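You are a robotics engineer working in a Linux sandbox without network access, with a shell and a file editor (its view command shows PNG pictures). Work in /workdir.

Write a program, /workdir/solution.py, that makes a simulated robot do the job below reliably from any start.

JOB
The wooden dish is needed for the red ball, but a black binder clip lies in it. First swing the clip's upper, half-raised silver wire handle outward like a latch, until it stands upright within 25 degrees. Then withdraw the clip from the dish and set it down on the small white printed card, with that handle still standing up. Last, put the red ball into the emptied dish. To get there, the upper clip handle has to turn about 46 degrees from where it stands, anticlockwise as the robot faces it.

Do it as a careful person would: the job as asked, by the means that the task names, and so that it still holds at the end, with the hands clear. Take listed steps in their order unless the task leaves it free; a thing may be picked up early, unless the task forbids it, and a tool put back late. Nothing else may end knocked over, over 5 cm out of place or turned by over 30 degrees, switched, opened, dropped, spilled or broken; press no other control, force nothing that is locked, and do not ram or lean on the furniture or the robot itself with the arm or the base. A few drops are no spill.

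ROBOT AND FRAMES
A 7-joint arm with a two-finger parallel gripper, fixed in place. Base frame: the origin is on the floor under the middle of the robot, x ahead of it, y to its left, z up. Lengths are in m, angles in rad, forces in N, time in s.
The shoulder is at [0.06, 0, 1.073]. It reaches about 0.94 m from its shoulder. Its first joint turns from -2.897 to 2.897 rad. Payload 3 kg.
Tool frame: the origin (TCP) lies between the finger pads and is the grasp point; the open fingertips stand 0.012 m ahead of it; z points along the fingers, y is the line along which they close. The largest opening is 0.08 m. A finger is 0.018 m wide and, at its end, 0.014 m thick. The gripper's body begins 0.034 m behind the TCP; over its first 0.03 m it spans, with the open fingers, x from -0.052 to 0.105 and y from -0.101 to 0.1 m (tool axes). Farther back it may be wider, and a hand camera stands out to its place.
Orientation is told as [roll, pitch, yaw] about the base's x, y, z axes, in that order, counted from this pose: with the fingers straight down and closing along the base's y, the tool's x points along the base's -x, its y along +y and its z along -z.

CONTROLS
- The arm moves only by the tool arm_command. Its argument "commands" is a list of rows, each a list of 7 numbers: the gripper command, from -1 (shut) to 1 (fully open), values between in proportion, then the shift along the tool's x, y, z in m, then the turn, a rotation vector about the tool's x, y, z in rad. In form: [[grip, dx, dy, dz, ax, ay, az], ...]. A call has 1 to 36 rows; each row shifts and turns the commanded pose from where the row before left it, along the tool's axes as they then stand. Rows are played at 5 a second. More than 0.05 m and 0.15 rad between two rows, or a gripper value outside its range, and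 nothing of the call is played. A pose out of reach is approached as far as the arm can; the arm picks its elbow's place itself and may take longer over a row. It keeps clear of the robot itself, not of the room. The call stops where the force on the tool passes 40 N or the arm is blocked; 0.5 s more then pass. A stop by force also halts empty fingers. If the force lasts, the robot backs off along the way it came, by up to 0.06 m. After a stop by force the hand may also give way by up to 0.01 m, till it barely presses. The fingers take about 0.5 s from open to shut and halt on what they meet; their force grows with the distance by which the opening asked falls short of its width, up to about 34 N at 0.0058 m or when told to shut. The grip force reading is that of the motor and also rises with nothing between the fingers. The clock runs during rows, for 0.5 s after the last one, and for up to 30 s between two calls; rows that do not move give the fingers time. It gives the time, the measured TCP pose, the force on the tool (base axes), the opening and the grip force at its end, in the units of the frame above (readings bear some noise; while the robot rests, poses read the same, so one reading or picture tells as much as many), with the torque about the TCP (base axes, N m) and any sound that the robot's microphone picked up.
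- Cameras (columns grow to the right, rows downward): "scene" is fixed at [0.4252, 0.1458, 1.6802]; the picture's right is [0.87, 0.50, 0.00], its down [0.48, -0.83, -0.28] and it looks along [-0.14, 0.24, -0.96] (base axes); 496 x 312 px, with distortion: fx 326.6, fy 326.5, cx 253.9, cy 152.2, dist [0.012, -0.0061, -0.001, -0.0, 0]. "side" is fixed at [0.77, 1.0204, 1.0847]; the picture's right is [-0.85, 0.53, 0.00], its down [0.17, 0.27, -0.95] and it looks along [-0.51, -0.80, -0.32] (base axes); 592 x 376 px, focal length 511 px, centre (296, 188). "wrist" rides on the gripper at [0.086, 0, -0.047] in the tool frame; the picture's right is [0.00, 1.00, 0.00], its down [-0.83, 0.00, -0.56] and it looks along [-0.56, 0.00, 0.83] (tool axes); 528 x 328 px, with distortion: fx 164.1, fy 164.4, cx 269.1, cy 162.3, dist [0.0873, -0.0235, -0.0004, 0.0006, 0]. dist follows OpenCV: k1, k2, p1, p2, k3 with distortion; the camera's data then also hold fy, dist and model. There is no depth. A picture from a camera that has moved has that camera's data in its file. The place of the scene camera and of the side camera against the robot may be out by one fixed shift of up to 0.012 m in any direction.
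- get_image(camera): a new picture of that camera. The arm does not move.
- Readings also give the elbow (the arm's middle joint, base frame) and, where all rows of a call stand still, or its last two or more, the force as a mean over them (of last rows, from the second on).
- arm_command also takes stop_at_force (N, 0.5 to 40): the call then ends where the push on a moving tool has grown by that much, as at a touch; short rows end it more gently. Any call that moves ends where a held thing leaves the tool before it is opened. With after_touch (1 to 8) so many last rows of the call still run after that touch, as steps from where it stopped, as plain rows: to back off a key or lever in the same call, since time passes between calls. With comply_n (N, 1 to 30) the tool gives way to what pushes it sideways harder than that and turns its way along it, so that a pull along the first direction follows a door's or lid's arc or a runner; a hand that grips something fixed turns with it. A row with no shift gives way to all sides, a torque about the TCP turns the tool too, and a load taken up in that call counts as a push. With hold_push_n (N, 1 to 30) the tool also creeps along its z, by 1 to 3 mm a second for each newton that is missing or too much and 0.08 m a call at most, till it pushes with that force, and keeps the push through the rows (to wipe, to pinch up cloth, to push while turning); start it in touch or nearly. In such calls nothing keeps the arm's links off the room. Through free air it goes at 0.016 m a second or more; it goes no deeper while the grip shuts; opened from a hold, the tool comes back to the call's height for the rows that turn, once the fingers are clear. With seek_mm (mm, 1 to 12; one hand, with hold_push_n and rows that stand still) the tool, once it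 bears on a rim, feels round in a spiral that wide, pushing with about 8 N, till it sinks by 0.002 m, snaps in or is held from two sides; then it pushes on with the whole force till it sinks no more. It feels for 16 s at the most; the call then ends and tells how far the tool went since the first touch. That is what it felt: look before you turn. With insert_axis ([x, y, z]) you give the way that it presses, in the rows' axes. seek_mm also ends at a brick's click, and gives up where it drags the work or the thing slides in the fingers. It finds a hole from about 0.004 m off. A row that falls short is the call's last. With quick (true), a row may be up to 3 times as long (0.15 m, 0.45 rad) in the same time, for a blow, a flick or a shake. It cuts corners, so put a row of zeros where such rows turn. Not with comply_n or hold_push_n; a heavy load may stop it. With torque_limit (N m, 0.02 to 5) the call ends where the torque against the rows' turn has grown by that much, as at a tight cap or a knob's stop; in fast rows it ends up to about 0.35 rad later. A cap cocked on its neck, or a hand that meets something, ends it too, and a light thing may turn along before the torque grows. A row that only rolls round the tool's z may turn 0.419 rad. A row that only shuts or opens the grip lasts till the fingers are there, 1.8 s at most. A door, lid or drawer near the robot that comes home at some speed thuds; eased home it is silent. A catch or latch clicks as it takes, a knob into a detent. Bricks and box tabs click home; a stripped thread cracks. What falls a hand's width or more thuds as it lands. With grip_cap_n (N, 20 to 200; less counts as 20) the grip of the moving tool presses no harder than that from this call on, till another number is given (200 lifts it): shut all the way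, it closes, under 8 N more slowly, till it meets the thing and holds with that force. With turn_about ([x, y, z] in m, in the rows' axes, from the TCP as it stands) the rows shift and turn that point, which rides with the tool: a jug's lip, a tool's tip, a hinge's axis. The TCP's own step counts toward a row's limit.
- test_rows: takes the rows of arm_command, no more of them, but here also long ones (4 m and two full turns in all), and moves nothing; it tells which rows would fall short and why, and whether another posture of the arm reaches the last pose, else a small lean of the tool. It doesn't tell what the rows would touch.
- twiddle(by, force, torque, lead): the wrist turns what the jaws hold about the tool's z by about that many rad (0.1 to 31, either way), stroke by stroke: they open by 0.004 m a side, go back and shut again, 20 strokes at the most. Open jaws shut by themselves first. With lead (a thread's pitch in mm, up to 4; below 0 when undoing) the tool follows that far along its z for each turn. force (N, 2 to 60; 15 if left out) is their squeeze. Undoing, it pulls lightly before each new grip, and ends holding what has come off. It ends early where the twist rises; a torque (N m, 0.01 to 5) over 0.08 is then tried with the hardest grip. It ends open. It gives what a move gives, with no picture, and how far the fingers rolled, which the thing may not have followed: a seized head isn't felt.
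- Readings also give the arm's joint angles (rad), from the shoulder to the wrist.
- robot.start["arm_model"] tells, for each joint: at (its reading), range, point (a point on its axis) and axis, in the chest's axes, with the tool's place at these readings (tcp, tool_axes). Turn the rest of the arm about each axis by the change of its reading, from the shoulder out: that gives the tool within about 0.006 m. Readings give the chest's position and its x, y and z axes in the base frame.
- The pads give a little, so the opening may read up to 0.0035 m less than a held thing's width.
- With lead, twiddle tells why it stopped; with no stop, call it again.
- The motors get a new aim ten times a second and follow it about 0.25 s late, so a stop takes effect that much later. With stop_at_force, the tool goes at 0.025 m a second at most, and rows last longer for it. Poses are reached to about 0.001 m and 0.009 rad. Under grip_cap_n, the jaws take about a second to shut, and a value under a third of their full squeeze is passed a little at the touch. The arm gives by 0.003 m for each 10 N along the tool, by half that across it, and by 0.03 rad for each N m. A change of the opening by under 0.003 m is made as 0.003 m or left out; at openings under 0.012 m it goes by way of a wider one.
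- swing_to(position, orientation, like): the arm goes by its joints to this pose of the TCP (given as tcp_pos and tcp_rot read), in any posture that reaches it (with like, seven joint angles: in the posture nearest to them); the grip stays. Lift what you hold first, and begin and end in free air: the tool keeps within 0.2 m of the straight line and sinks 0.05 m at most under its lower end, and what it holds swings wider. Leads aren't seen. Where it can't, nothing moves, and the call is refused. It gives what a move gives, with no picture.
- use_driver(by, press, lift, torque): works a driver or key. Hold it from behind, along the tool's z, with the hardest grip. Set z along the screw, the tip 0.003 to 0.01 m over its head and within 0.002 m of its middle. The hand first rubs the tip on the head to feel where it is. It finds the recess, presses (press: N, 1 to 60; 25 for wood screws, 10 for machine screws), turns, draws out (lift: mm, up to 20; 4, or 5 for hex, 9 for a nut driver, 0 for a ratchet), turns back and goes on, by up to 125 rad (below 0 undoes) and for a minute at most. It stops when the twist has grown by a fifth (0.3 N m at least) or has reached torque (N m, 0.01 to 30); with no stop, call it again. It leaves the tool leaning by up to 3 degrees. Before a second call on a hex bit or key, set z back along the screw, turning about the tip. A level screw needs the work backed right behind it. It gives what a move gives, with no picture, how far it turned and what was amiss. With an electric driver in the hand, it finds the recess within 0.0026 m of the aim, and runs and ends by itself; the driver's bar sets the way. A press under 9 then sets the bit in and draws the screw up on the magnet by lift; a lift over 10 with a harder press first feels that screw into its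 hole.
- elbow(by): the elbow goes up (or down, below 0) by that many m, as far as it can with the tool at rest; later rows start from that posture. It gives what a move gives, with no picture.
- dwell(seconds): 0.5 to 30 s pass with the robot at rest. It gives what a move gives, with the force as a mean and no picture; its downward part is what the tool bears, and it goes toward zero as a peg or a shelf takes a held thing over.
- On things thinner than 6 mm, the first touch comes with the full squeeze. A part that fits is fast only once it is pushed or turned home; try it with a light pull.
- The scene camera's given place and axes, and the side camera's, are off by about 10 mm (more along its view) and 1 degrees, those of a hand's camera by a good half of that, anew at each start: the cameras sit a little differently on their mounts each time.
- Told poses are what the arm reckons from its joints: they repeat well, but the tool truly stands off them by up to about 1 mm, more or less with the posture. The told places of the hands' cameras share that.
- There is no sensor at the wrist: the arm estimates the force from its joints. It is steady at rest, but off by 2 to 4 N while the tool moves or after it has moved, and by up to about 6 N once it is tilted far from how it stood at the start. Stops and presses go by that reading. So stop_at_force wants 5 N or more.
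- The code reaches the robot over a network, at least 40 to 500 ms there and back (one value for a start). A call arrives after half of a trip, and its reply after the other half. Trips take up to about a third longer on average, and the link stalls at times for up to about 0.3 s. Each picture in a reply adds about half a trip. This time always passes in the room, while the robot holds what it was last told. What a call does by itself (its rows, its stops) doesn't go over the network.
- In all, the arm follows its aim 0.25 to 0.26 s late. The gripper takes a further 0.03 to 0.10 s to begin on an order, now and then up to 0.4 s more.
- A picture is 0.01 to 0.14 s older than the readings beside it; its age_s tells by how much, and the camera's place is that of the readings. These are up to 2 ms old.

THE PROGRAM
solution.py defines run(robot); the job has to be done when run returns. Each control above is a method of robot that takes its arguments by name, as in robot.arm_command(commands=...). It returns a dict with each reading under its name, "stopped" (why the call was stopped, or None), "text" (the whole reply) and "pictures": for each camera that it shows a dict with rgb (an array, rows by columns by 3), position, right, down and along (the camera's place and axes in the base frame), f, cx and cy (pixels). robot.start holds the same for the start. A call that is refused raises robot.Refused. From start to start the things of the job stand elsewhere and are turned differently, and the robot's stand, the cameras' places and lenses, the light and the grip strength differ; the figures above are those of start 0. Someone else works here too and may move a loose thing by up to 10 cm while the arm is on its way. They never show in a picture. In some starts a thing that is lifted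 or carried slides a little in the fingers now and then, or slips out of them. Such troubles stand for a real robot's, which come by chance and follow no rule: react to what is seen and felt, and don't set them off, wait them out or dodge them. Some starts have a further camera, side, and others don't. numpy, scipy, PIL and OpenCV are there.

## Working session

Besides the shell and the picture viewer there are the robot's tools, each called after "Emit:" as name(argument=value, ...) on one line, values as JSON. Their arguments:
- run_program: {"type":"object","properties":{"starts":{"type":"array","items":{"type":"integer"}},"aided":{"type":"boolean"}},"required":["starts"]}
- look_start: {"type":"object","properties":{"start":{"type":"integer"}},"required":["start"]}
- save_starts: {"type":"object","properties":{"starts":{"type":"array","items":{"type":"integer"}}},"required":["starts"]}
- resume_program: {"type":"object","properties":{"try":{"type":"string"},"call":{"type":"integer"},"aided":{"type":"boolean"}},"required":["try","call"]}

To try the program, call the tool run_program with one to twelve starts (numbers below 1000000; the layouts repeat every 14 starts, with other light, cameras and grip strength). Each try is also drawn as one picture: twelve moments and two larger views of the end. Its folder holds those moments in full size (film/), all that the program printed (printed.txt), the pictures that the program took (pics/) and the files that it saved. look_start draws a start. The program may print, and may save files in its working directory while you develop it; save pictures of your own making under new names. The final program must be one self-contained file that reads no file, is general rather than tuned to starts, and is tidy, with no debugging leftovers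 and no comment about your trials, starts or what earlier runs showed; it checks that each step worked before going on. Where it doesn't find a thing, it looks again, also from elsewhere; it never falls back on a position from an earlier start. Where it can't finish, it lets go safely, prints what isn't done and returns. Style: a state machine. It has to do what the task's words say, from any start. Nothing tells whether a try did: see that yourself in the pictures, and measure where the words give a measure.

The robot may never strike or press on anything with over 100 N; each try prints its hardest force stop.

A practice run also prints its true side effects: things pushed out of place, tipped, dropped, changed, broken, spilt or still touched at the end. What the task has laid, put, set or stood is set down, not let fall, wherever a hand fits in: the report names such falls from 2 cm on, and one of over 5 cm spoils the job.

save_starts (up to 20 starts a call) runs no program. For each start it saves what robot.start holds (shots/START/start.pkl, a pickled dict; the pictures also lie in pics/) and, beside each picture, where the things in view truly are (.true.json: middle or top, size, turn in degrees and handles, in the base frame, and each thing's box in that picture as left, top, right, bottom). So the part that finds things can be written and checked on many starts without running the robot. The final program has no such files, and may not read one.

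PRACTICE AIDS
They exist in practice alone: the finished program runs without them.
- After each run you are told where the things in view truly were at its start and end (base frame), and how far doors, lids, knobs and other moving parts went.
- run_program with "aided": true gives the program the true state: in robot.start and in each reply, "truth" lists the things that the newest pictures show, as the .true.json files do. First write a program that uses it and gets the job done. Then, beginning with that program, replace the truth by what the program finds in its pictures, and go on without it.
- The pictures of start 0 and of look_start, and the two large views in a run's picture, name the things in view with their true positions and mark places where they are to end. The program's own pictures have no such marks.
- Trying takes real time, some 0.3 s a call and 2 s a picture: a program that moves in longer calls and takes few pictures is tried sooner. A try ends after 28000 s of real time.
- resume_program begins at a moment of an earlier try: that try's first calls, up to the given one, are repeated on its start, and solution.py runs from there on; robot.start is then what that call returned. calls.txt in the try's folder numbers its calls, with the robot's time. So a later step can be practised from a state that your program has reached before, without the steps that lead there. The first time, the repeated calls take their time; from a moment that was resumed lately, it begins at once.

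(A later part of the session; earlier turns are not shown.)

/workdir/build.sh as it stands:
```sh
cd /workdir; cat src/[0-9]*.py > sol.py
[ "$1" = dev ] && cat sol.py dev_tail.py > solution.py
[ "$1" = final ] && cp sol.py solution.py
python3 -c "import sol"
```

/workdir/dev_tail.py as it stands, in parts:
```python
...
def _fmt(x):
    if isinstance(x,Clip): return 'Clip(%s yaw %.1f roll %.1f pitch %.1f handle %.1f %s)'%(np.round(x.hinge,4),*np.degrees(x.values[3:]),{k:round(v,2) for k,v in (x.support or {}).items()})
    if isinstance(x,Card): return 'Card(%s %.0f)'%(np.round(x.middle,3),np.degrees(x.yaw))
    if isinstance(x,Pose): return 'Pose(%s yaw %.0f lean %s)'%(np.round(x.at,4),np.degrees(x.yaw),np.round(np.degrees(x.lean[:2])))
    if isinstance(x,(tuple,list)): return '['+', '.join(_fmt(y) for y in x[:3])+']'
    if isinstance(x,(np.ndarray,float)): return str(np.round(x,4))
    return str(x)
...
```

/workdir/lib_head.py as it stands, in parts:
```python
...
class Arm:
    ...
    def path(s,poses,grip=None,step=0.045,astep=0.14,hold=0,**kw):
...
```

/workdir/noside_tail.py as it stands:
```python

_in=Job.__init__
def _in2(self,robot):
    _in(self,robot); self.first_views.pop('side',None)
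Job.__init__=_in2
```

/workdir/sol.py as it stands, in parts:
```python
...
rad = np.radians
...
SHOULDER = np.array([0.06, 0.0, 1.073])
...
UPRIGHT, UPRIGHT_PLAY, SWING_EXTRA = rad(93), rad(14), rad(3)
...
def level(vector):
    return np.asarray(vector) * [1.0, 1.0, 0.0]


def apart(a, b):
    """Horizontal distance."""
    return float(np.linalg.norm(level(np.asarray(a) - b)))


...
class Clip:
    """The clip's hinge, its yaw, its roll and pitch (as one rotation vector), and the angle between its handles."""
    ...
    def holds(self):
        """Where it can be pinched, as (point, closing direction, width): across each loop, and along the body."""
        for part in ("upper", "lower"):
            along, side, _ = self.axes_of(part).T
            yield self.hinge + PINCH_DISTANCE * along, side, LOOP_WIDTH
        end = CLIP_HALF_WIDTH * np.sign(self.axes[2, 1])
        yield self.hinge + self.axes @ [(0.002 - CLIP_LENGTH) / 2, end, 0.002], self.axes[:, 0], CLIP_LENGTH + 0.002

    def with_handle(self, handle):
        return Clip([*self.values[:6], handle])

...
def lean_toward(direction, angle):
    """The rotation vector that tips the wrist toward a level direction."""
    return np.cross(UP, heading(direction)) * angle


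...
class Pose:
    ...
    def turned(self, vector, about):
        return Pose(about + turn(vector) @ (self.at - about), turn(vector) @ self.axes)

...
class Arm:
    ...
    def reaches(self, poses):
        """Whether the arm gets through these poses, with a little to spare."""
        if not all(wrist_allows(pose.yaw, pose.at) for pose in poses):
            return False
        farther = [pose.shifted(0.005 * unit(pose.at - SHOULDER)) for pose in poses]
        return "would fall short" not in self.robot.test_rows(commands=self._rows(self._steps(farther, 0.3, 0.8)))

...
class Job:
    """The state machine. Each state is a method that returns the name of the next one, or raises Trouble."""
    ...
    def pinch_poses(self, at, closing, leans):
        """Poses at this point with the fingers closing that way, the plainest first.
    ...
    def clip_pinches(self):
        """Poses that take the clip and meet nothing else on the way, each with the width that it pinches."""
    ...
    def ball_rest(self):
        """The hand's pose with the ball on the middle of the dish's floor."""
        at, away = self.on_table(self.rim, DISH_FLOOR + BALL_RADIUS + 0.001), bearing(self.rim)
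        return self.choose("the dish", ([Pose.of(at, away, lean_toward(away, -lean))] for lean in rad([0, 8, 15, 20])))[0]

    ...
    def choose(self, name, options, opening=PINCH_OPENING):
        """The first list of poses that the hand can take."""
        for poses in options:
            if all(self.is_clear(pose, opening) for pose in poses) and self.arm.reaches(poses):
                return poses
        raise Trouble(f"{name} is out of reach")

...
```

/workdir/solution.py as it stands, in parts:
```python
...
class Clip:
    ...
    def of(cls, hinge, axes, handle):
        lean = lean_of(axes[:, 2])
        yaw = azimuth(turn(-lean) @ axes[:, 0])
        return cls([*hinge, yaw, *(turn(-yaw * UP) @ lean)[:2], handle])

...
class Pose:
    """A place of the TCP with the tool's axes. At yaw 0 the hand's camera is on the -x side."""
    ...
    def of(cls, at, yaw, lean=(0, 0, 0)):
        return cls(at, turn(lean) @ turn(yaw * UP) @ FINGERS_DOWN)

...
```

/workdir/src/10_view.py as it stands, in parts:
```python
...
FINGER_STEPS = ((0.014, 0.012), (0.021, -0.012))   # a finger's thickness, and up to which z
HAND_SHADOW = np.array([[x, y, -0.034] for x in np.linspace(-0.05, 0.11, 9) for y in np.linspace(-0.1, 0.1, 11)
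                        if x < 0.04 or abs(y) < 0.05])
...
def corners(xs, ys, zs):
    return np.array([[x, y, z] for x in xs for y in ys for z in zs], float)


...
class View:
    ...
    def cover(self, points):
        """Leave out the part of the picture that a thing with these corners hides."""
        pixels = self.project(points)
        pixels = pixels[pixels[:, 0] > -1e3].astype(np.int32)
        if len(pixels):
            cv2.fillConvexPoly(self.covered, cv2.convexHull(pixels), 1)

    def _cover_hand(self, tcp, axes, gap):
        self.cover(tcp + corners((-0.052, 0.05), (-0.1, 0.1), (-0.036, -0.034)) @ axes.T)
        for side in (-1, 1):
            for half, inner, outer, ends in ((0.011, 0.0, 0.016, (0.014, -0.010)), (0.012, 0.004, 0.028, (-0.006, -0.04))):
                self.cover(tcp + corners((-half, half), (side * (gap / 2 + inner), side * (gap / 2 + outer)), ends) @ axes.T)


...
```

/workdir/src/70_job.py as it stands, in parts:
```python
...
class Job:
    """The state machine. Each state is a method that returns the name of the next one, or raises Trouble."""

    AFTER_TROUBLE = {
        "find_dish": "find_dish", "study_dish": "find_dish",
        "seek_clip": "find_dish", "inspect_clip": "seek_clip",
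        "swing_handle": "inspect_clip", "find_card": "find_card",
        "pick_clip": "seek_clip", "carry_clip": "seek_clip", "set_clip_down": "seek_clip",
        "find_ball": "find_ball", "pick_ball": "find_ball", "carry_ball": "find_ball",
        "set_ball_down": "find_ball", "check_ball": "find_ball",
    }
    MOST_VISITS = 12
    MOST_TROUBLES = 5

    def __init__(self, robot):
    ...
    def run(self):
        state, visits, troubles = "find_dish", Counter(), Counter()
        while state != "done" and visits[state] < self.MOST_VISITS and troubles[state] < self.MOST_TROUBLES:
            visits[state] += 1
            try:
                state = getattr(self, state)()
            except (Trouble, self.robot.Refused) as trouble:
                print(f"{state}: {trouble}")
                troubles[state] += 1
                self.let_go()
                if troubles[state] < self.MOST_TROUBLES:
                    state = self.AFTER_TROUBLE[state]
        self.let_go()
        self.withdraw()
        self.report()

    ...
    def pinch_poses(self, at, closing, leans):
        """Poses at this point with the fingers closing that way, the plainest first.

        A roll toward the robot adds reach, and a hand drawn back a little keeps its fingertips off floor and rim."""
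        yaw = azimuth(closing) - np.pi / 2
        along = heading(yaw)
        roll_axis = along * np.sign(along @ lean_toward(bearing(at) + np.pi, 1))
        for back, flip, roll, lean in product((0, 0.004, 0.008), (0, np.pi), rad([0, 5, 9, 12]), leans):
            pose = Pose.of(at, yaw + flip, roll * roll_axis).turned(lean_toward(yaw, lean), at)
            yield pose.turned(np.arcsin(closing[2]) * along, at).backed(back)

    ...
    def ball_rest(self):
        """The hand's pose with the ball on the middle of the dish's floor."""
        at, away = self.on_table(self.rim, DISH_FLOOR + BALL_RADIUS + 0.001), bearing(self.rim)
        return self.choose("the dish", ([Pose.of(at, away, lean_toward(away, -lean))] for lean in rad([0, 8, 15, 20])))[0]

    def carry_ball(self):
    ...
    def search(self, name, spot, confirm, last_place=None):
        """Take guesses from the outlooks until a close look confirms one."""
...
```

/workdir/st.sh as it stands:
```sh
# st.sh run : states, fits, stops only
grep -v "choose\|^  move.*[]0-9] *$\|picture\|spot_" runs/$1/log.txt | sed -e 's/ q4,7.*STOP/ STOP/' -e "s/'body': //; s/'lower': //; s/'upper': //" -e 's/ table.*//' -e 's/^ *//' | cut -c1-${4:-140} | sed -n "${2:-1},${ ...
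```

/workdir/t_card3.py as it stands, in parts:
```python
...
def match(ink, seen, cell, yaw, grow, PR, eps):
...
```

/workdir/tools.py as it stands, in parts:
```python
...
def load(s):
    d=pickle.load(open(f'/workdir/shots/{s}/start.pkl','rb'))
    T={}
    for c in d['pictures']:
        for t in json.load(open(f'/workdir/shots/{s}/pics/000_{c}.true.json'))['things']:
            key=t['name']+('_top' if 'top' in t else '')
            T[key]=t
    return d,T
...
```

Emit:
run_program(starts=[14,16,17,22,23,26], aided=true)

```text
start 14: the program ran to its end; ended at 193 s after 124 calls; force stops 0; side effects: none; picture: runs/018_start14/film.png
truly, at the start (base frame, m): upper clip handle middle [0.462, 0.627, 0.771], turned to 44.3 degrees (shut 0.0, open 145.0); binder clip middle [0.445, 0.644, 0.76], turned -135.0 degrees; white card middle [0.24, 0.412, 0.75], turned -149.0 degrees; red ball middle [0.652, 0.205, 0.773], turned -135.0 degrees; wooden dish top [0.459, 0.629, 0.754], turned -135.0 degrees; cardboard chute middle [0.424, 0.346, 0.792], turned -135.0 degrees; binder clip jaw middle [0.445, 0.644, 0.761], turned to -0.0 degrees (shut 0.0, open 28.0); wooden dish middle [0.459, 0.629, 0.765], turned -135.0 degrees; lower clip handle middle [0.467, 0.622, 0.755], turned to 0.0 degrees (shut 0.0, open 176.0); computer mouse middle [0.343, 0.188, 0.766], turned -143.0 degrees
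truly, at the end (base frame, m): upper clip handle middle [0.244, 0.41, 0.772], turned to 87.0 degrees (shut 0.0, open 145.0); binder clip middle [0.237, 0.418, 0.757], turned -136.0 degrees; white card middle [0.24, 0.412, 0.75], turned -149.0 degrees; red ball middle [0.458, 0.63, 0.77], turned -12.0 degrees; wooden dish top [0.46, 0.629, 0.754], turned -135.0 degrees; binder clip jaw middle [0.237, 0.418, 0.758], turned to -0.0 degrees (shut 0.0, open 28.0); lower clip handle middle [0.258, 0.396, 0.751], turned to 0.0 degrees (shut 0.0, open 176.0); cardboard chute middle [0.424, 0.346, 0.792], turned -135.0 degrees; computer mouse middle [0.343, 0.188, 0.766], turned -143.0 degrees; left mouse button middle [0.368, 0.176, 0.774], slid to -0.0 (shut 0.0, open 0.001); right mouse button middle [0.348, 0.161, 0.774], slid to -0.0 (shut 0.0, open 0.001); duct tape roll middle [0.522, 0.264, 0.777], turned -135.0 degrees; wooden dish middle [0.46, 0.629, 0.765], turned -135.0 degrees; cardboard sheet middle [0.57, 0.311, 0.751], turned -137.0 degrees
truly, parts that move: upper clip handle turns from 0 (shut) to 145 (open) degrees: 44.3 at the start, 44 to 87 on the way, 87 at the end; binder clip jaw turns from 0 (shut) to 28 (open) degrees: -0 at the start, -0 to -0 on the way, -0 at the end; lower clip handle turns from 0 (shut) to 176 (open) degrees: 0 at the start, 0 to 0.1 on the way, 0 at the end; left mouse button slides from 0 (shut) to 1 (open) mm: -0 at the start, -0 to -0 on the way, -0 at the end; right mouse button slides from 0 (shut) to 1 (open) mm: -0 at the start, -0 to -0 on the way, -0 at the end; lamp shade turns from 0 (shut) to -35 (open) degrees: -0 at the start, -0 to -0 on the way, -0 at the end; mouse wheel turns from 0 (shut) to 360 (open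) degrees: 0 at the start, 0 to 0 on the way, 0 at the end; monitor screen turns from 0 (shut) to 16 (open) degrees: -0 at the start, -0 to -0 on the way, -0 at the end
MOVE dish+clip [-0.025  0.066  0.   ]
pick_clip: the clip is no longer where it was
Done.

start 16: the program ran to its end; ended at 287 s after 163 calls; force stops 0; side effects: none; picture: runs/018_start16/film.png
truly, at the start (base frame, m): upper clip handle middle [0.427, 0.591, 0.771], turned to 44.3 degrees (shut 0.0, open 145.0); binder clip middle [0.41, 0.608, 0.76], turned -135.0 degrees; white card middle [0.177, 0.29, 0.75], turned -100.0 degrees; red ball middle [0.616, 0.17, 0.773], turned -135.0 degrees; wooden dish top [0.424, 0.594, 0.754], turned -135.0 degrees; monitor power button middle [0.569, -0.018, 0.834], slid to -0.0 (shut 0.0, open 0.002); monitor screen middle [0.696, 0.074, 0.95], turned to -0.0 degrees (shut 0.0, open 16.0); mouse receiver plug middle [0.513, 0.018, 0.767], turned -67.0 degrees; beige computer lid middle [0.56, 0.028, 0.781], turned -157.0 degrees; left mouse button middle [0.333, 0.141, 0.774], slid to -0.0 (shut 0.0, open 0.001); mouse wheel middle [0.324, 0.132, 0.773], turned to 0.0 degrees (shut 0.0, open 360.0); right mouse button middle [0.312, 0.125, 0.774], slid to -0.0 (shut 0.0, open 0.001); green mini computer middle [0.56, 0.028, 0.763], turned -157.0 degrees; duct tape roll middle [0.487, 0.229, 0.777], turned -135.0 degrees; computer mouse middle [0.308, 0.152, 0.766], turned -143.0 degrees; cardboard chute middle [0.388, 0.31, 0.792], turned -135.0 degrees
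truly, at the end (base frame, m): upper clip handle middle [0.18, 0.29, 0.772], turned to 90.5 degrees (shut 0.0, open 145.0); binder clip middle [0.17, 0.292, 0.757], turned -102.0 degrees; white card middle [0.177, 0.29, 0.75], turned -100.0 degrees; red ball middle [0.424, 0.594, 0.77], turned -11.0 degrees; wooden dish top [0.424, 0.594, 0.754], turned -135.0 degrees; binder clip jaw middle [0.17, 0.292, 0.758], turned to -0.0 degrees (shut 0.0, open 28.0); lower clip handle middle [0.2, 0.285, 0.751], turned to 0.0 degrees (shut 0.0, open 176.0); cardboard chute middle [0.388, 0.31, 0.792], turned -135.0 degrees; computer mouse middle [0.308, 0.152, 0.766], turned -143.0 degrees; right mouse button middle [0.312, 0.125, 0.774], slid to -0.0 (shut 0.0, open 0.001); left mouse button middle [0.333, 0.141, 0.774], slid to -0.0 (shut 0.0, open 0.001); duct tape roll middle [0.487, 0.229, 0.777], turned -135.0 degrees
truly, parts that move: upper clip handle turns from 0 (shut) to 145 (open) degrees: 44.3 at the start, 44.3 to 90.5 on the way, 90.5 at the end; monitor power button slides from 0 (shut) to 2 (open) mm: -0 at the start, -0 to -0 on the way, -0 at the end; monitor screen turns from 0 (shut) to 16 (open) degrees: -0 at the start, -0 to -0 on the way, -0 at the end; left mouse button slides from 0 (shut) to 1 (open) mm: -0 at the start, -0 to -0 on the way, -0 at the end; mouse wheel turns from 0 (shut) to 360 (open) degrees: 0 at the start, 0 to 0 on the way, 0 at the end; right mouse button slides from 0 (shut) to 1 (open) mm: -0 at the start, -0 to -0 on the way, -0 at the end; binder clip jaw turns from 0 (shut) to 28 (open) degrees: -0 at the start, -0 to -0 on the way, -0 at the end; lower clip handle turns from 0 (shut) to 176 (open) degrees: 0 at the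 start, 0 to 0.1 on the way, 0 at the end
MOVE dish+clip [-0.005 -0.014  0.   ]
pick_clip: the clip is no longer where it was
carry_clip: a move was stopped: stopped in row 16: the held thing left the tool; the commanded pose is now the measured one
Done.

start 17: the program ran to its end; ended at 198 s after 132 calls; force stops 0; side effects: none; picture: runs/018_start17/film.png
truly, at the start (base frame, m): upper clip handle middle [0.497, 0.662, 0.771], turned to 44.3 degrees (shut 0.0, open 145.0); binder clip middle [0.481, 0.679, 0.76], turned -135.0 degrees; white card middle [0.342, 0.515, 0.75], turned 168.0 degrees; red ball middle [0.687, 0.24, 0.773], turned -135.0 degrees; wooden dish top [0.495, 0.665, 0.754], turned -135.0 degrees; cardboard chute middle [0.459, 0.381, 0.792], turned -135.0 degrees
truly, at the end (base frame, m): upper clip handle middle [0.342, 0.521, 0.772], turned to 88.3 degrees (shut 0.0, open 145.0); white card middle [0.342, 0.515, 0.75], turned 168.0 degrees; red ball middle [0.495, 0.664, 0.77], turned -13.0 degrees; wooden dish top [0.495, 0.665, 0.754], turned -135.0 degrees; binder clip jaw middle [0.34, 0.511, 0.758], turned to -0.0 degrees (shut 0.0, open 28.0); lower clip handle middle [0.345, 0.541, 0.751], turned to 0.0 degrees (shut 0.0, open 176.0); cardboard chute middle [0.459, 0.381, 0.792], turned -135.0 degrees; computer mouse middle [0.379, 0.223, 0.766], turned -143.0 degrees; wooden dish middle [0.495, 0.665, 0.765], turned -135.0 degrees; left mouse button middle [0.404, 0.212, 0.774], slid to -0.0 (shut 0.0, open 0.001); right mouse button middle [0.383, 0.196, 0.774], slid to -0.0 (shut 0.0, open 0.001); duct tape roll middle [0.557, 0.3, 0.777], turned -135.0 degrees; cardboard sheet middle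 [0.605, 0.346, 0.751], turned -137.0 degrees
truly, parts that move: upper clip handle turns from 0 (shut) to 145 (open) degrees: 44.3 at the start, 43.7 to 88.3 on the way, 88.3 at the end; binder clip jaw turns from 0 (shut) to 28 (open) degrees: -0 at the start, -0 to -0 on the way, -0 at the end; lower clip handle turns from 0 (shut) to 176 (open) degrees: 0 at the start, 0 to 0.1 on the way, 0 at the end; left mouse button slides from 0 (shut) to 1 (open) mm: -0 at the start, -0 to -0 on the way, -0 at the end; lamp shade turns from 0 (shut) to -35 (open) degrees: -0 at the start, -0 to -0 on the way, -0 at the end; right mouse button slides from 0 (shut) to 1 (open) mm: -0 at the start, -0 to -0 on the way, -0 at the end; mouse wheel turns from 0 (shut) to 360 (open) degrees: 0 at the start, 0 to 0 on the way, 0 at the end; monitor screen turns from 0 (shut) to 16 (open) degrees: -0 at the start, -0 to -0 on the way, -0 at the end
MOVE dish+clip [-0.024  0.032  0.   ]
pick_clip: the clip is no longer where it was
Done.

start 22: the program ran to its end; ended at 377 s after 173 calls; force stops 0; side effects: none; picture: runs/018_start22/film.png
truly, at the start (base frame, m): upper clip handle middle [0.427, 0.662, 0.771], turned to 44.3 degrees (shut 0.0, open 145.0); binder clip middle [0.41, 0.679, 0.76], turned -135.0 degrees; white card middle [0.167, 0.501, 0.75], turned -28.0 degrees; red ball middle [0.616, 0.24, 0.773], turned -135.0 degrees; wooden dish top [0.424, 0.665, 0.754], turned -135.0 degrees
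truly, at the end (base frame, m): upper clip handle middle [0.163, 0.51, 0.772], turned to 94.3 degrees (shut 0.0, open 145.0); binder clip middle [0.16, 0.503, 0.757], turned -23.0 degrees; white card middle [0.168, 0.501, 0.75], turned -28.0 degrees; red ball middle [0.423, 0.664, 0.77], turned -8.0 degrees; wooden dish top [0.424, 0.665, 0.754], turned -135.0 degrees; binder clip jaw middle [0.16, 0.503, 0.758], turned to -0.0 degrees (shut 0.0, open 28.0); lower clip handle middle [0.172, 0.531, 0.751], turned to 0.5 degrees (shut 0.0, open 176.0); cardboard chute middle [0.388, 0.381, 0.792], turned -135.0 degrees; wooden dish middle [0.424, 0.665, 0.765], turned -135.0 degrees; computer mouse middle [0.308, 0.223, 0.766], turned -143.0 degrees; left mouse button middle [0.333, 0.212, 0.774], slid to -0.0 (shut 0.0, open 0.001); mouse wheel middle [0.324, 0.202, 0.773], turned to 0.0 degrees (shut 0.0, open 360.0); right mouse button middle [0.312, 0.196, 0.774], slid to -0.0 (shut 0.0, open 0.001)
truly, parts that move: upper clip handle turns from 0 (shut) to 145 (open) degrees: 44.3 at the start, 44.2 to 94.3 on the way, 94.3 at the end; binder clip jaw turns from 0 (shut) to 28 (open) degrees: -0 at the start, -0 to -0 on the way, -0 at the end; lower clip handle turns from 0 (shut) to 176 (open) degrees: 0 at the start, 0 to 0.5 on the way, 0.5 at the end; left mouse button slides from 0 (shut) to 1 (open) mm: -0 at the start, -0 to -0 on the way, -0 at the end; lamp shade turns from 0 (shut) to -35 (open) degrees: -0 at the start, -0 to -0 on the way, -0 at the end; right mouse button slides from 0 (shut) to 1 (open) mm: -0 at the start, -0 to -0 on the way, -0 at the end; mouse wheel turns from 0 (shut) to 360 (open) degrees: 0 at the start, 0 to 0 on the way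, 0 at the end; monitor screen turns from 0 (shut) to 16 (open) degrees: -0 at the start, -0 to -0 on the way, -0 at the end
MOVE dish+clip [ 0.032 -0.024  0.   ]
pick_clip: the clip is no longer where it was
carry_clip: a move was stopped: stopped in row 13: the held thing left the tool; the commanded pose is now the measured one
Done.

start 23: the program ran to its end; ended at 206 s after 133 calls; force stops 0; side effects: none; picture: runs/018_start23/film.png
truly, at the start (base frame, m): upper clip handle middle [0.391, 0.698, 0.771], turned to 44.3 degrees (shut 0.0, open 145.0); white card middle [0.217, 0.695, 0.75], turned 174.0 degrees; red ball middle [0.581, 0.276, 0.773], turned -135.0 degrees; wooden dish top [0.389, 0.7, 0.754], turned -135.0 degrees; monitor power button middle [0.534, 0.088, 0.834], slid to -0.0 (shut 0.0, open 0.002); monitor screen middle [0.66, 0.18, 0.95], turned to -0.0 degrees (shut 0.0, open 16.0); beige computer lid middle [0.525, 0.134, 0.781], turned -157.0 degrees; mouse receiver plug middle [0.477, 0.124, 0.767], turned -67.0 degrees; green mini computer middle [0.525, 0.134, 0.763], turned -157.0 degrees; video plug middle [0.565, 0.113, 0.766], turned 23.0 degrees; computer power plug middle [0.577, 0.143, 0.766], turned -67.0 degrees; video lead middle [0.605, 0.063, 0.772]; card reader lead middle [0.581, 0.028, 0.763]; duct tape roll middle [0.451, 0.335, 0.777], turned -135.0 degrees; left mouse button middle [0.297, 0.247, 0.774], slid to -0.0 (shut 0.0, open 0.001); computer power lead middle [0.652, 0.108, 0.775]
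truly, at the end (base frame, m): upper clip handle middle [0.216, 0.703, 0.772], turned to 89.5 degrees (shut 0.0, open 145.0); binder clip middle [0.214, 0.694, 0.757], turned -9.0 degrees; white card middle [0.217, 0.695, 0.75], turned 174.0 degrees; red ball middle [0.388, 0.699, 0.77], turned -5.0 degrees; wooden dish top [0.389, 0.7, 0.754], turned -135.0 degrees; binder clip jaw middle [0.214, 0.694, 0.758], turned to -0.0 degrees (shut 0.0, open 28.0); lower clip handle middle [0.219, 0.724, 0.751], turned to 0.0 degrees (shut 0.0, open 176.0); wooden dish middle [0.389, 0.7, 0.765], turned -135.0 degrees; cardboard chute middle [0.353, 0.416, 0.792], turned -135.0 degrees
truly, parts that move: upper clip handle turns from 0 (shut) to 145 (open) degrees: 44.3 at the start, 44.2 to 89.5 on the way, 89.5 at the end; monitor power button slides from 0 (shut) to 2 (open) mm: -0 at the start, -0 to -0 on the way, -0 at the end; monitor screen turns from 0 (shut) to 16 (open) degrees: -0 at the start, -0 to -0 on the way, -0 at the end; left mouse button slides from 0 (shut) to 1 (open) mm: -0 at the start, -0 to -0 on the way, -0 at the end; binder clip jaw turns from 0 (shut) to 28 (open) degrees: -0 at the start, -0 to -0 on the way, -0 at the end; lower clip handle turns from 0 (shut) to 176 (open) degrees: 0 at the start, 0 to 0.1 on the way, 0 at the end; right mouse button slides from 0 (shut) to 1 (open) mm: -0 at the start, -0 to -0 on the way, -0 at the end; lamp shade turns from 0 (shut) to -35 (open) degrees: -0 at the start, -0 to -0 on the way, -0 at the end
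MOVE dish+clip [0.068 0.015 0.   ]
pick_clip: the clip is no longer where it was
Done.

start 26: the program ran to its end; ended at 201 s after 122 calls; force stops 0; side effects: none; picture: runs/018_start26/film.png
truly, at the start (base frame, m): upper clip handle middle [0.391, 0.627, 0.771], turned to 44.3 degrees (shut 0.0, open 145.0); binder clip middle [0.374, 0.644, 0.76], turned -135.0 degrees; white card middle [0.047, 0.419, 0.75], turned 87.0 degrees; red ball middle [0.581, 0.205, 0.773], turned -135.0 degrees; wooden dish top [0.389, 0.629, 0.754], turned -135.0 degrees; cardboard chute middle [0.353, 0.346, 0.792], turned -135.0 degrees; left mouse button middle [0.297, 0.176, 0.774], slid to -0.0 (shut 0.0, open 0.001); computer mouse middle [0.272, 0.188, 0.766], turned -143.0 degrees; duct tape roll middle [0.451, 0.264, 0.777], turned -135.0 degrees; mouse wheel middle [0.288, 0.167, 0.773], turned to 0.0 degrees (shut 0.0, open 360.0); right mouse button middle [0.277, 0.161, 0.774], slid to -0.0 (shut 0.0, open 0.001); cardboard sheet middle [0.499, 0.311, 0.751], turned -137.0 degrees; lower clip handle middle [0.396, 0.622, 0.755], turned to 0.0 degrees (shut 0.0, open 176.0); wooden dish middle [0.389, 0.629, 0.765], turned -135.0 degrees; brown ball seat middle [0.581, 0.205, 0.755], turned -93.0 degrees; binder clip jaw middle [0.375, 0.644, 0.761], turned to -0.0 degrees (shut 0.0, open 28.0)
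truly, at the end (base frame, m): upper clip handle middle [0.052, 0.419, 0.772], turned to 89.7 degrees (shut 0.0, open 145.0); binder clip middle [0.042, 0.419, 0.757], turned -89.0 degrees; white card middle [0.047, 0.419, 0.75], turned 87.0 degrees; red ball middle [0.388, 0.629, 0.77], turned -7.0 degrees; wooden dish top [0.389, 0.629, 0.754], turned -135.0 degrees; binder clip jaw middle [0.043, 0.419, 0.758], turned to -0.0 degrees (shut 0.0, open 28.0); lower clip handle middle [0.073, 0.419, 0.751], turned to 0.0 degrees (shut 0.0, open 176.0); cardboard chute middle [0.353, 0.346, 0.792], turned -135.0 degrees; computer mouse middle [0.272, 0.188, 0.766], turned -143.0 degrees; right mouse button middle [0.277, 0.161, 0.774], slid to -0.0 (shut 0.0, open 0.001); left mouse button middle [0.297, 0.176, 0.774], slid to -0.0 (shut 0.0, open 0.001); wooden dish middle [0.389, 0.629, 0.765], turned -135.0 degrees
truly, parts that move: upper clip handle turns from 0 (shut) to 145 (open) degrees: 44.3 at the start, 44.2 to 89.7 on the way, 89.7 at the end; left mouse button slides from 0 (shut) to 1 (open) mm: -0 at the start, -0 to -0 on the way, -0 at the end; mouse wheel turns from 0 (shut) to 360 (open) degrees: 0 at the start, 0 to 0 on the way, 0 at the end; right mouse button slides from 0 (shut) to 1 (open) mm: -0 at the start, -0 to -0 on the way, -0 at the end; lower clip handle turns from 0 (shut) to 176 (open) degrees: 0 at the start, 0 to 0.1 on the way, 0 at the end; binder clip jaw turns from 0 (shut) to 28 (open) degrees: -0 at the start, -0 to -0 on the way, -0 at the end; lamp shade turns from 0 (shut) to -35 (open) degrees: -0 at the start, -0 to -0 on the way, -0 at the end; monitor screen turns from 0 (shut) to 16 (open) degrees: -0 at the start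, -0 to -0 on the way, -0 at the end
MOVE dish+clip [-0.026 -0.097  0.   ]
pick_clip: the clip is no longer where it was
Done.
```

```bash
cd /workdir && sh st.sh 015_start5 5 24; cat > reach_tail.py <<'E'

def _probe(self):
    c0,r0=self.clip,self.rim
    for place in ((.46,.70),(.495,.665),(.495,.70),(.51,.71),(.53,.70),(.53,.735)):
        v=level(np.array([*place,0])-r0); self.rim=r0+v; clip=self.clip=Clip(c0.values+[*v,0,0,0,0],c0.support)
        swing = UPRIGHT + SWING_EXTRA - clip.handle
        def stroke(pinch): return [pinch.turned(lean_toward(clip.yaw, -angle), clip.hinge) for angle in np.linspace(0, swing, 12)]
        loop, closing, width = next(clip.holds())
        out=[]
        try: out.append(_fmt(self.choose("the handle", map(stroke, self.pinch_poses(loop, closing, swing - rad([9, 4, 16, 25]))))[0]))
        except Trouble as t: out.append(str(t))
        self.clip=clip.with_handle(UPRIGHT)
        out.append(_fmt(next((p[0] for p in self.clip_pinches() if self.arm.reaches([p[0]])),None)))
        try: out.append(_fmt(self.ball_rest()))
        except Trouble as t: out.append(str(t))
        print(place,round(apart(self.rim,SHOULDER),3),out)
    return 'done'
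Job.swing_handle=_probe
E
cat sol.py dev_tail.py reach_tail.py > solution.py
```

```text
find_clip Clip([0.3829 0.7055 0.7568] yaw -43.8 roll 0.0 pitch 0.0 handle 50.8 {0.48, 0.64, 0.47})
DROP MOVE dish+clip [ 0.034 -0.061  0.   ]
STATE swing_handle t 22.2
STATE inspect_clip t 32.3
find_clip Clip([0.4059 0.6806 0.7564] yaw 134.4 roll 0.0 pitch 0.0 handle 27.1 {0.29, 0.41, 0.19})
STATE inspect_clip t 40.3
find_clip Clip([0.4106 0.6796 0.7593] yaw 143.7 roll 0.0 pitch 0.0 handle 41.4 {0.3, 0.43, 0.17})
STATE swing_handle t 47.4
STATE inspect_clip t 47.4
find_clip Clip([0.4113 0.6801 0.7581] yaw 145.5 roll 0.0 pitch 0.0 handle 56.3 {0.28, 0.38, 0.2})
STATE seek_clip t 57.0
fit_rim [0.3881 0.6988 0.777 ]
STATE find_dish t 73.6
fit_rim [0.3901 0.7134 0.7667]
STATE study_dish t 77.3
fit_rim [0.3891 0.6998 0.7774]
find_clip Clip([0.3832 0.7057 0.7565] yaw -45.2 roll 0.0 pitch 0.0 handle 51.4 {0.49, 0.64, 0.47})
STATE swing_handle t 94.9
STATE inspect_clip t 113.8
find_clip Clip([0.3818 0.7069 0.7564] yaw -40.2 roll 0.0 pitch 0.0 handle 94.3 {0.46, 0.65, 0.52})
```

Emit:
run_program(starts=[10], aided=true)

```text
start 10: the program ran to its end; ended at 79 s after 365 calls; force stops 0; side effects: none; picture: runs/019_start10/film.png
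truly, at the start (base frame, m): upper clip handle middle [0.462, 0.698, 0.771], turned to 44.3 degrees (shut 0.0, open 145.0); white card middle [0.124, 0.472, 0.75], turned 49.0 degrees; red ball middle [0.652, 0.276, 0.773], turned -135.0 degrees; wooden dish top [0.459, 0.7, 0.754], turned -135.0 degrees; monitor power button middle [0.605, 0.088, 0.834], slid to -0.0 (shut 0.0, open 0.002); mouse receiver plug middle [0.548, 0.124, 0.767], turned -67.0 degrees; monitor screen middle [0.731, 0.18, 0.95], turned to -0.0 degrees (shut 0.0, open 16.0); beige computer lid middle [0.595, 0.134, 0.781], turned -157.0 degrees; left mouse button middle [0.368, 0.247, 0.774], slid to -0.0 (shut 0.0, open 0.001); mouse wheel middle [0.359, 0.238, 0.773], turned to 0.0 degrees (shut 0.0, open 360.0); right mouse button middle [0.348, 0.231, 0.774], slid to -0.0 (shut 0.0, open 0.001); green mini computer middle [0.595, 0.134, 0.763], turned -157.0 degrees; computer mouse middle [0.343, 0.259, 0.766], turned -143.0 degrees; duct tape roll middle [0.522, 0.335, 0.777], turned -135.0 degrees; video lead middle [0.676, 0.063, 0.772]; card reader lead middle [0.651, 0.028, 0.763]
truly, at the end (base frame, m): upper clip handle middle [0.462, 0.698, 0.771], turned to 44.3 degrees (shut 0.0, open 145.0); white card middle [0.124, 0.472, 0.75], turned 49.0 degrees; red ball middle [0.652, 0.276, 0.773], turned -135.0 degrees; wooden dish top [0.459, 0.7, 0.754], turned -135.0 degrees; wooden dish middle [0.459, 0.7, 0.765], turned -135.0 degrees; binder clip jaw middle [0.445, 0.714, 0.761], turned to -0.0 degrees (shut 0.0, open 28.0); lower clip handle middle [0.467, 0.693, 0.755], turned to 0.0 degrees (shut 0.0, open 176.0); lamp shade middle [0.722, 0.757, 1.127], turned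 to -0.0 degrees (shut 0.0, open -35.0); cardboard chute middle [0.424, 0.416, 0.792], turned -135.0 degrees; white power cable middle [0.734, 0.579, 0.753]; cardboard sheet middle [0.57, 0.382, 0.751], turned -137.0 degrees; duct tape roll middle [0.522, 0.335, 0.777], turned -135.0 degrees
truly, parts that move: upper clip handle turns from 0 (shut) to 145 (open) degrees: 44.3 at the start, 44.3 to 44.3 on the way, 44.3 at the end; monitor power button slides from 0 (shut) to 2 (open) mm: -0 at the start, -0 to -0 on the way, -0 at the end; monitor screen turns from 0 (shut) to 16 (open) degrees: -0 at the start, -0 to -0 on the way, -0 at the end; left mouse button slides from 0 (shut) to 1 (open) mm: -0 at the start, -0 to -0 on the way, -0 at the end; mouse wheel turns from 0 (shut) to 360 (open) degrees: 0 at the start, 0 to 0 on the way, 0 at the end; right mouse button slides from 0 (shut) to 1 (open) mm: -0 at the start, -0 to -0 on the way, -0 at the end; binder clip jaw turns from 0 (shut) to 28 (open) degrees: -0 at the start, -0 to -0 on the way, -0 at the end; lower clip handle turns from 0 (shut) to 176 (open) degrees: 0 at the start, 0 to 0 on the way, 0 at the end
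(0.46, 0.7) 0.806 ['Pose([0.4677 0.6921 0.7795] yaw -47 lean [29. 22.])', 'Pose([0.4527 0.707  0.7864] yaw -45 lean [8. 9.])', 'Pose([0.46   0.7    0.7701] yaw 60 lean [ 7. -4.])']
(0.495, 0.665) 0.795 ['Pose([0.5027 0.6571 0.7795] yaw -45 lean [29. 29.])', 'Pose([0.4877 0.672  0.7864] yaw -45 lean [ 0. -0.])', 'Pose([0.495  0.665  0.7701] yaw 57 lean [ 0. -0.])']
(0.495, 0.7) 0.824 ['Pose([0.5027 0.6921 0.7795] yaw -48 lean [36. 22.])', 'Pose([0.4877 0.707  0.7864] yaw -45 lean [ 6. -6.])', 'Pose([0.495  0.7    0.7701] yaw 58 lean [ 7. -4.])']
(0.51, 0.71) 0.841 ['the handle is out of reach', 'Pose([0.5027 0.717  0.7864] yaw -46 lean [17. -0.])', 'Pose([0.51   0.71   0.7701] yaw 58 lean [13. -8.])']
(0.53, 0.7) 0.843 ['the handle is out of reach', 'Pose([0.5227 0.7059 0.7902] yaw -46 lean [17. -0.])', 'Pose([0.53   0.7    0.7701] yaw 56 lean [12. -8.])']
(0.53, 0.735) 0.872 ['the handle is out of reach', 'None', 'the dish is out of reach']
Not done: standing the clip's handle upright; setting the clip on the card; putting the ball into the dish
```

```bash
cd /workdir && python3 - <<'E'
import glob,re,pickle,numpy as np,sol,os
rows=[]
for d in sorted(glob.glob('runs/01[1-9]*')):
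    st=None;n=None
    for l in open(d+'/log.txt'):
        if l.startswith('STATE'): st=l.split()[1]
        if l.startswith('  picture'): n=int(l.split()[1])
        m=re.match(r"\s+(find_clip|find_tumbled_clip) Clip\(\[(.*?)\] yaw (\S+) roll (\S+) pitch (\S+) handle (\S+) \{'body': (\S+), 'lower': (\S+), 'upper': (\S+)\}",l)
        if m and os.path.exists(f'{d}/u{n:02d}.pkl'):
            T=sol.Clip(pickle.load(open(f'{d}/u{n:02d}.pkl','rb')))
            c=sol.Clip([*map(float,m[2].split()),*np.radians([float(m[i]) for i in (3,4,5,6)])])
            ang=np.degrees(sol.Rotation.from_matrix(c.axes.T@T.axes).magnitude())
            ok=np.linalg.norm(c.hinge-T.hinge)<0.005 and ang<20
            rows.append((st,m[1],ok,float(m[7]),float(m[8]),float(m[9]),d[5:],n,np.degrees(c.handle-T.handle)))
for st in ('study_dish','inspect_clip','seek_clip'):
    for ok in (True,False):
        R=[r for r in rows if r[0]==st and r[2]==ok]
        if not R: continue
        s=sorted(R,key=lambda r:sum(r[3:6]),reverse=not ok)
        print(st,ok,len(R))
        for r in s[:7]: print('    %.2f'%sum(r[3:6]),r[1][5:9],r[3:8],round(r[8]))
R=[r for r in rows if r[0]=='inspect_clip' and r[2]]
print(np.percentile([r[8] for r in R],[0,1,5,50,95,99,100]))
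E
```

```text
study_dish True 45
    1.20 clip (0.4, 0.43, 0.37, '015_start4', 5) 0
    1.22 clip (0.41, 0.49, 0.32, '016_start0', 5) 0
    1.25 clip (0.41, 0.47, 0.37, '013_start4', 5) 0
    1.26 clip (0.46, 0.49, 0.31, '018_start17', 5) 0
    1.27 clip (0.41, 0.52, 0.34, '013_start0', 5) 1
    1.27 clip (0.4, 0.47, 0.4, '015_start4', 17) 1
    1.31 clip (0.41, 0.53, 0.37, '018_start22', 5) 0
study_dish False 6
    0.62 clip (0.34, 0.11, 0.17, '013_start2', 66) 12
    0.62 clip (0.32, 0.1, 0.2, '013_start2', 84) 12
    0.60 clip (0.32, 0.1, 0.18, '013_start2', 48) 16
    0.60 clip (0.31, 0.13, 0.16, '013_start2', 57) 4
    0.59 clip (0.33, 0.11, 0.15, '013_start2', 75) 11
    0.48 clip (0.2, 0.09, 0.19, '014_start7', 98) -3
inspect_clip True 121
    1.22 clip (0.38, 0.5, 0.34, '015_start4', 20) 1
    1.24 clip (0.41, 0.5, 0.33, '018_start17', 8) 1
    1.26 clip (0.38, 0.53, 0.35, '013_start4', 8) 1
    1.29 clip (0.38, 0.49, 0.42, '016_start0', 8) 0
    1.37 clip (0.38, 0.55, 0.44, '013_start0', 8) 1
    1.42 clip (0.61, 0.38, 0.43, '013_start0', 22) -1
    1.50 clip (0.41, 0.64, 0.45, '014_start12', 8) 1
inspect_clip False 11
    0.90 clip (0.3, 0.43, 0.17, '015_start5', 10) -9
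    0.89 clip (0.29, 0.41, 0.19, '015_start5', 8) -24
    0.86 clip (0.28, 0.38, 0.2, '015_start5', 12) 6
    0.75 clip (0.27, 0.24, 0.24, '015_start1', 8) 96
    0.72 clip (0.39, 0.13, 0.2, '013_start2', 8) -5
    0.72 clip (0.37, 0.18, 0.17, '015_start6', 8) -27
    0.66 clip (0.39, 0.14, 0.13, '015_start10', 7) -30
seek_clip True 130
    0.93 tumb (0.46, 0.23, 0.24, '014_start10', 34) -5
    0.98 tumb (0.52, 0.31, 0.15, '013_start0', 30) 2
    1.10 tumb (0.53, 0.37, 0.2, '014_start2', 26) 3
    1.10 tumb (0.41, 0.3, 0.39, '014_start2', 64) -2
    1.10 clip (0.44, 0.31, 0.35, '016_start0', 16) 1
    1.10 tumb (0.44, 0.31, 0.35, '016_start0', 16) 1
    1.13 tumb (0.55, 0.33, 0.25, '013_start3', 28) 4
seek_clip False 105
    1.32 clip (0.46, 0.41, 0.45, '014_start7', 43) -7
    1.25 clip (0.4, 0.45, 0.4, '014_start1', 33) -83
    1.10 clip (0.38, 0.39, 0.33, '014_start1', 16) -47
    1.07 tumb (0.39, 0.43, 0.25, '014_start7', 16) 8
    1.00 clip (0.48, 0.15, 0.37, '014_start8', 40) 43
    0.97 clip (0.35, 0.36, 0.26, '013_start6', 20) -75
    0.97 tumb (0.45, 0.18, 0.34, '014_start7', 93) -2
[-3.   -2.12 -0.9   0.3   1.1   1.3   3.1 ]
```

```bash
cd /workdir && cp -r src src_v3 && python3 - <<'E'
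p='src/70_job.py'; s=open(p).read()
s=s.replace('"swing_handle": "inspect_clip", "find_card"','"swing_handle": "seek_clip", "find_card"')
s=s.replace("rad([0, 5, 9, 12]), leans)","rad([0, 5, 9, 12, 16]), leans)")
s=s.replace("except (Trouble, self.robot.Refused) as trouble:","except (Trouble, ValueError, self.robot.Refused) as trouble:")
s=s.replace('''        return self.choose("the dish", ([Pose.of(at, away, lean_toward(away, -lean))] for lean in rad([0, 8, 15, 20])))[0]
''','''        options = ([Pose.of(at, away, lean_toward(away, -lean))] for lean in rad([0, 8, 15, 20]))
        return self.choose("the dish", options)[0]
''')
open(p,'w').write(s)
p='src/10_view.py'; s=open(p).read()
s=s.replace('''        for side in (-1, 1):
            for half, inner, outer, ends in ((0.011, 0.0, 0.016, (0.014, -0.010)), (0.012, 0.004, 0.028, (-0.006, -0.04))):
                self.cover(tcp + corners((-half, half), (side * (gap / 2 + inner), side * (gap / 2 + outer)), ends) @ axes.T)
''','''        for side, (half, across, along) in product((-1, 1), FINGER_COVERS):
            self.cover(tcp + corners((-half, half), side * np.add(gap / 2, across), along) @ axes.T)
''')
s=s.replace('''HAND_SHADOW = ''','''FINGER_COVERS = ((0.011, (0.0, 0.016), (0.014, -0.010)),   # boxes round a finger: half x, y from its pad, z
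                 (0.012, (0.004, 0.028), (-0.006, -0.04)))
HAND_SHADOW = ''',1)
open(p,'w').write(s)
E
sh build.sh final; awk 'length>120{print FILENAME": "FNR": "length}' solution.py; python3 -m pyflakes solution.py 2>&1 | head; python3 - <<'E'
import ast,re
s=open('/workdir/solution.py').read(); t=ast.parse(s)
names=[]
for n in ast.walk(t):
    if isinstance(n,(ast.FunctionDef,ast.ClassDef)): names.append(n.name)
for n in t.body:
    if isinstance(n,ast.Assign):
        for x in ast.walk(n.targets[0]):
            if isinstance(x,ast.Name): names.append(x.id)
    if isinstance(n,(ast.Import,ast.ImportFrom)): names+= [a.asname or a.name for a in n.names]
print([n for n in set(names) if len(re.findall(r'\b'+n+r'\b',s))<2], len(s.split('\n')))
print([l for l in s.split('\n') if re.search(r'truth|open\(|pickle|trial |start \d|runs?\b',l)])
E
sed -n 1,75p solution.py
```

```text
python3.13: No module named pyflakes
[] 1362
['        trial = values + change @ scale', '        run = np.subtract(end, start)', '        count = max(3, round(np.linalg.norm(run) / spacing))', '        rows += [(start + run * (i + 0.5) / count, unit(run), *vectors) for i in range(count)]', '                run = np.r_[0, np.cumsum(np.linalg.norm(np.diff(ring, axis=0), axis=1))]', '                even = np.linspace(0, run[-1], 48, endpoint=False)', '                outline = np.stack([np.interp(even, run, ring[:, k]) for k in (0, 1)], axis=1)', '        """Counted so that it runs without a jump over the whole play of the wrist."""', '    def run(self):', 'def run(robot):', '    Job(robot).run()']
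"""Stand the binder clip's handle up, move the clip from the dish to the card, and put the red ball into the dish."""

from collections import Counter, deque
from functools import cached_property
from itertools import chain, product

import cv2
import numpy as np
from scipy import ndimage, optimize
from scipy.spatial.transform import Rotation

rad = np.radians
UP = np.array([0.0, 0.0, 1.0])
RING = np.array([[np.cos(a), np.sin(a), 0.0] for a in np.arange(90) * np.pi / 45])

# The robot (m, rad); places on the hand are in tool axes.
SHOULDER = np.array([0.06, 0.0, 1.073])
FINGERS_DOWN = np.diag([-1.0, 1.0, -1.0])
WRIST_MIDDLE, WRIST_PLAY = rad(45), rad(158)   # the hand's yaw against its bearing from the shoulder
CAMERA_AT = np.array([0.086, 0.0, -0.0477])
CAMERA_ALONG = np.array([-0.5624, 0.0, 0.8269])
HAND_BODY = np.array([[x, y, z] for x in (-0.052, 0.105) for y in (-0.101, 0.101) for z in (-0.034, -0.064)])
FINGER_STEPS = ((0.014, 0.012), (0.021, -0.012))   # a finger's thickness, and up to which z
FINGER_COVERS = ((0.011, (0.0, 0.016), (0.014, -0.010)),   # boxes round a finger: half x, y from its pad, z
                 (0.012, (0.004, 0.028), (-0.006, -0.04)))
HAND_SHADOW = np.array([[x, y, -0.034] for x in np.linspace(-0.05, 0.11, 9) for y in np.linspace(-0.1, 0.1, 11)
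                        if x < 0.04 or abs(y) < 0.05])
FULL_OPENING = 0.08

# The things (m, rad).
DISH_RADIUS = 0.052
RIM_HEIGHT = 0.0275          # of the dish's outline, over the table
RIM_RISE = 0.0015            # of the rim's top, over the outline
RIM_TOP = np.vstack([radius * RING + RIM_RISE * UP for radius in (0.048, DISH_RADIUS)])
DISH_FLOOR = 0.004
DISH_WALL_SLOPE = rad(8)
CLIP_HALF_WIDTH = 0.0161
CLIP_LENGTH = 0.024
CLIP_HEIGHT = 0.0133
HINGE_HEIGHT = 0.003
WIRE_BENDS = ((0.002, 0.0049), (0.0195, 0.004), (0.0346, 0.0075), (0.0384, 0.0))   # from the hinge, half width
LOOP_WIDTH = 0.016
BALL_RADIUS = 0.0167
BALL_WIDTH = 0.032           # as the fingers read it
CARD_HALF = np.array([0.036, 0.025])
CARD_PRINT = ((0.0, 0.032, 0.020, 0.08), (0.023, 0.0305, 0.018, 0.35),   # from, to, half width, darkness
              (0.017, 0.0205, 0.014, 0.12), (-0.033, -0.026, 0.005, 0.35))
CARD_NUMBER_AT = -0.0295

# The handling (m, rad, N); heights are over the table.
UPRIGHT, UPRIGHT_PLAY, SWING_EXTRA = rad(93), rad(14), rad(3)
HALF_RAISED = UPRIGHT + SWING_EXTRA - rad(46)
PINCH_DISTANCE = 0.031       # from the hinge, along the handle
PINCH_PLAY = 0.018           # by so much the fingers open wider than what they pinch
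PINCH_OPENING, BALL_OPENING, BALL_RELEASE = LOOP_WIDTH + PINCH_PLAY, 0.05, 0.041
GRIP_FORCE = 20
HINGE_PAST_MIDDLE = 0.007    # of the card: the clip's body and its lower handle then both lie on it
TRAVEL_HEIGHT = 0.10
CLIP_CARRY = 0.04            # of its underside
BALL_GRASP, BALL_OVER_DISH, BALL_CARRY = 0.021, 0.063, 0.107
FREE_STRIDE, CARRY_STRIDE = 0.035, 0.016   # per row


# ---------------------------------------------------------------- geometry

def turn(vector):
    return Rotation.from_rotvec(vector).as_matrix()


def heading(angle):
    return np.array([np.cos(angle), np.sin(angle), 0.0])


def azimuth(vector):
    return float(np.arctan2(vector[1], vector[0]))
```

```bash
cd /workdir
python3 - <<'E'
import pickle,glob
print({tuple(pickle.load(open(f,'rb'))['chest position']) for f in glob.glob('/workdir/shots/*/start.pkl')})
E
md5sum solution.py sol.py
```

```text
{(-0.0001, -0.0001, 1.0731), (0.0001, -0.0001, 1.0731), (0.0, 0.0, 1.0731), (0.0002, 0.0001, 1.0731), (0.0002, -0.0001, 1.0728), (0.0, 0.0001, 1.073), (0.0001, 0.0002, 1.073), (-0.0001, 0.0, 1.0728), (0.0001, 0.0001, 1.0729), (0.0002, -0.0, 1.0728), (-0.0, -0.0001, 1.0729), (-0.0, 0.0002, 1.0731), (0.0002, 0.0, 1.073), (0.0001, 0.0, 1.0731)}
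f222ced55614c82632248155e4059594  solution.py
f222ced55614c82632248155e4059594  sol.py
```

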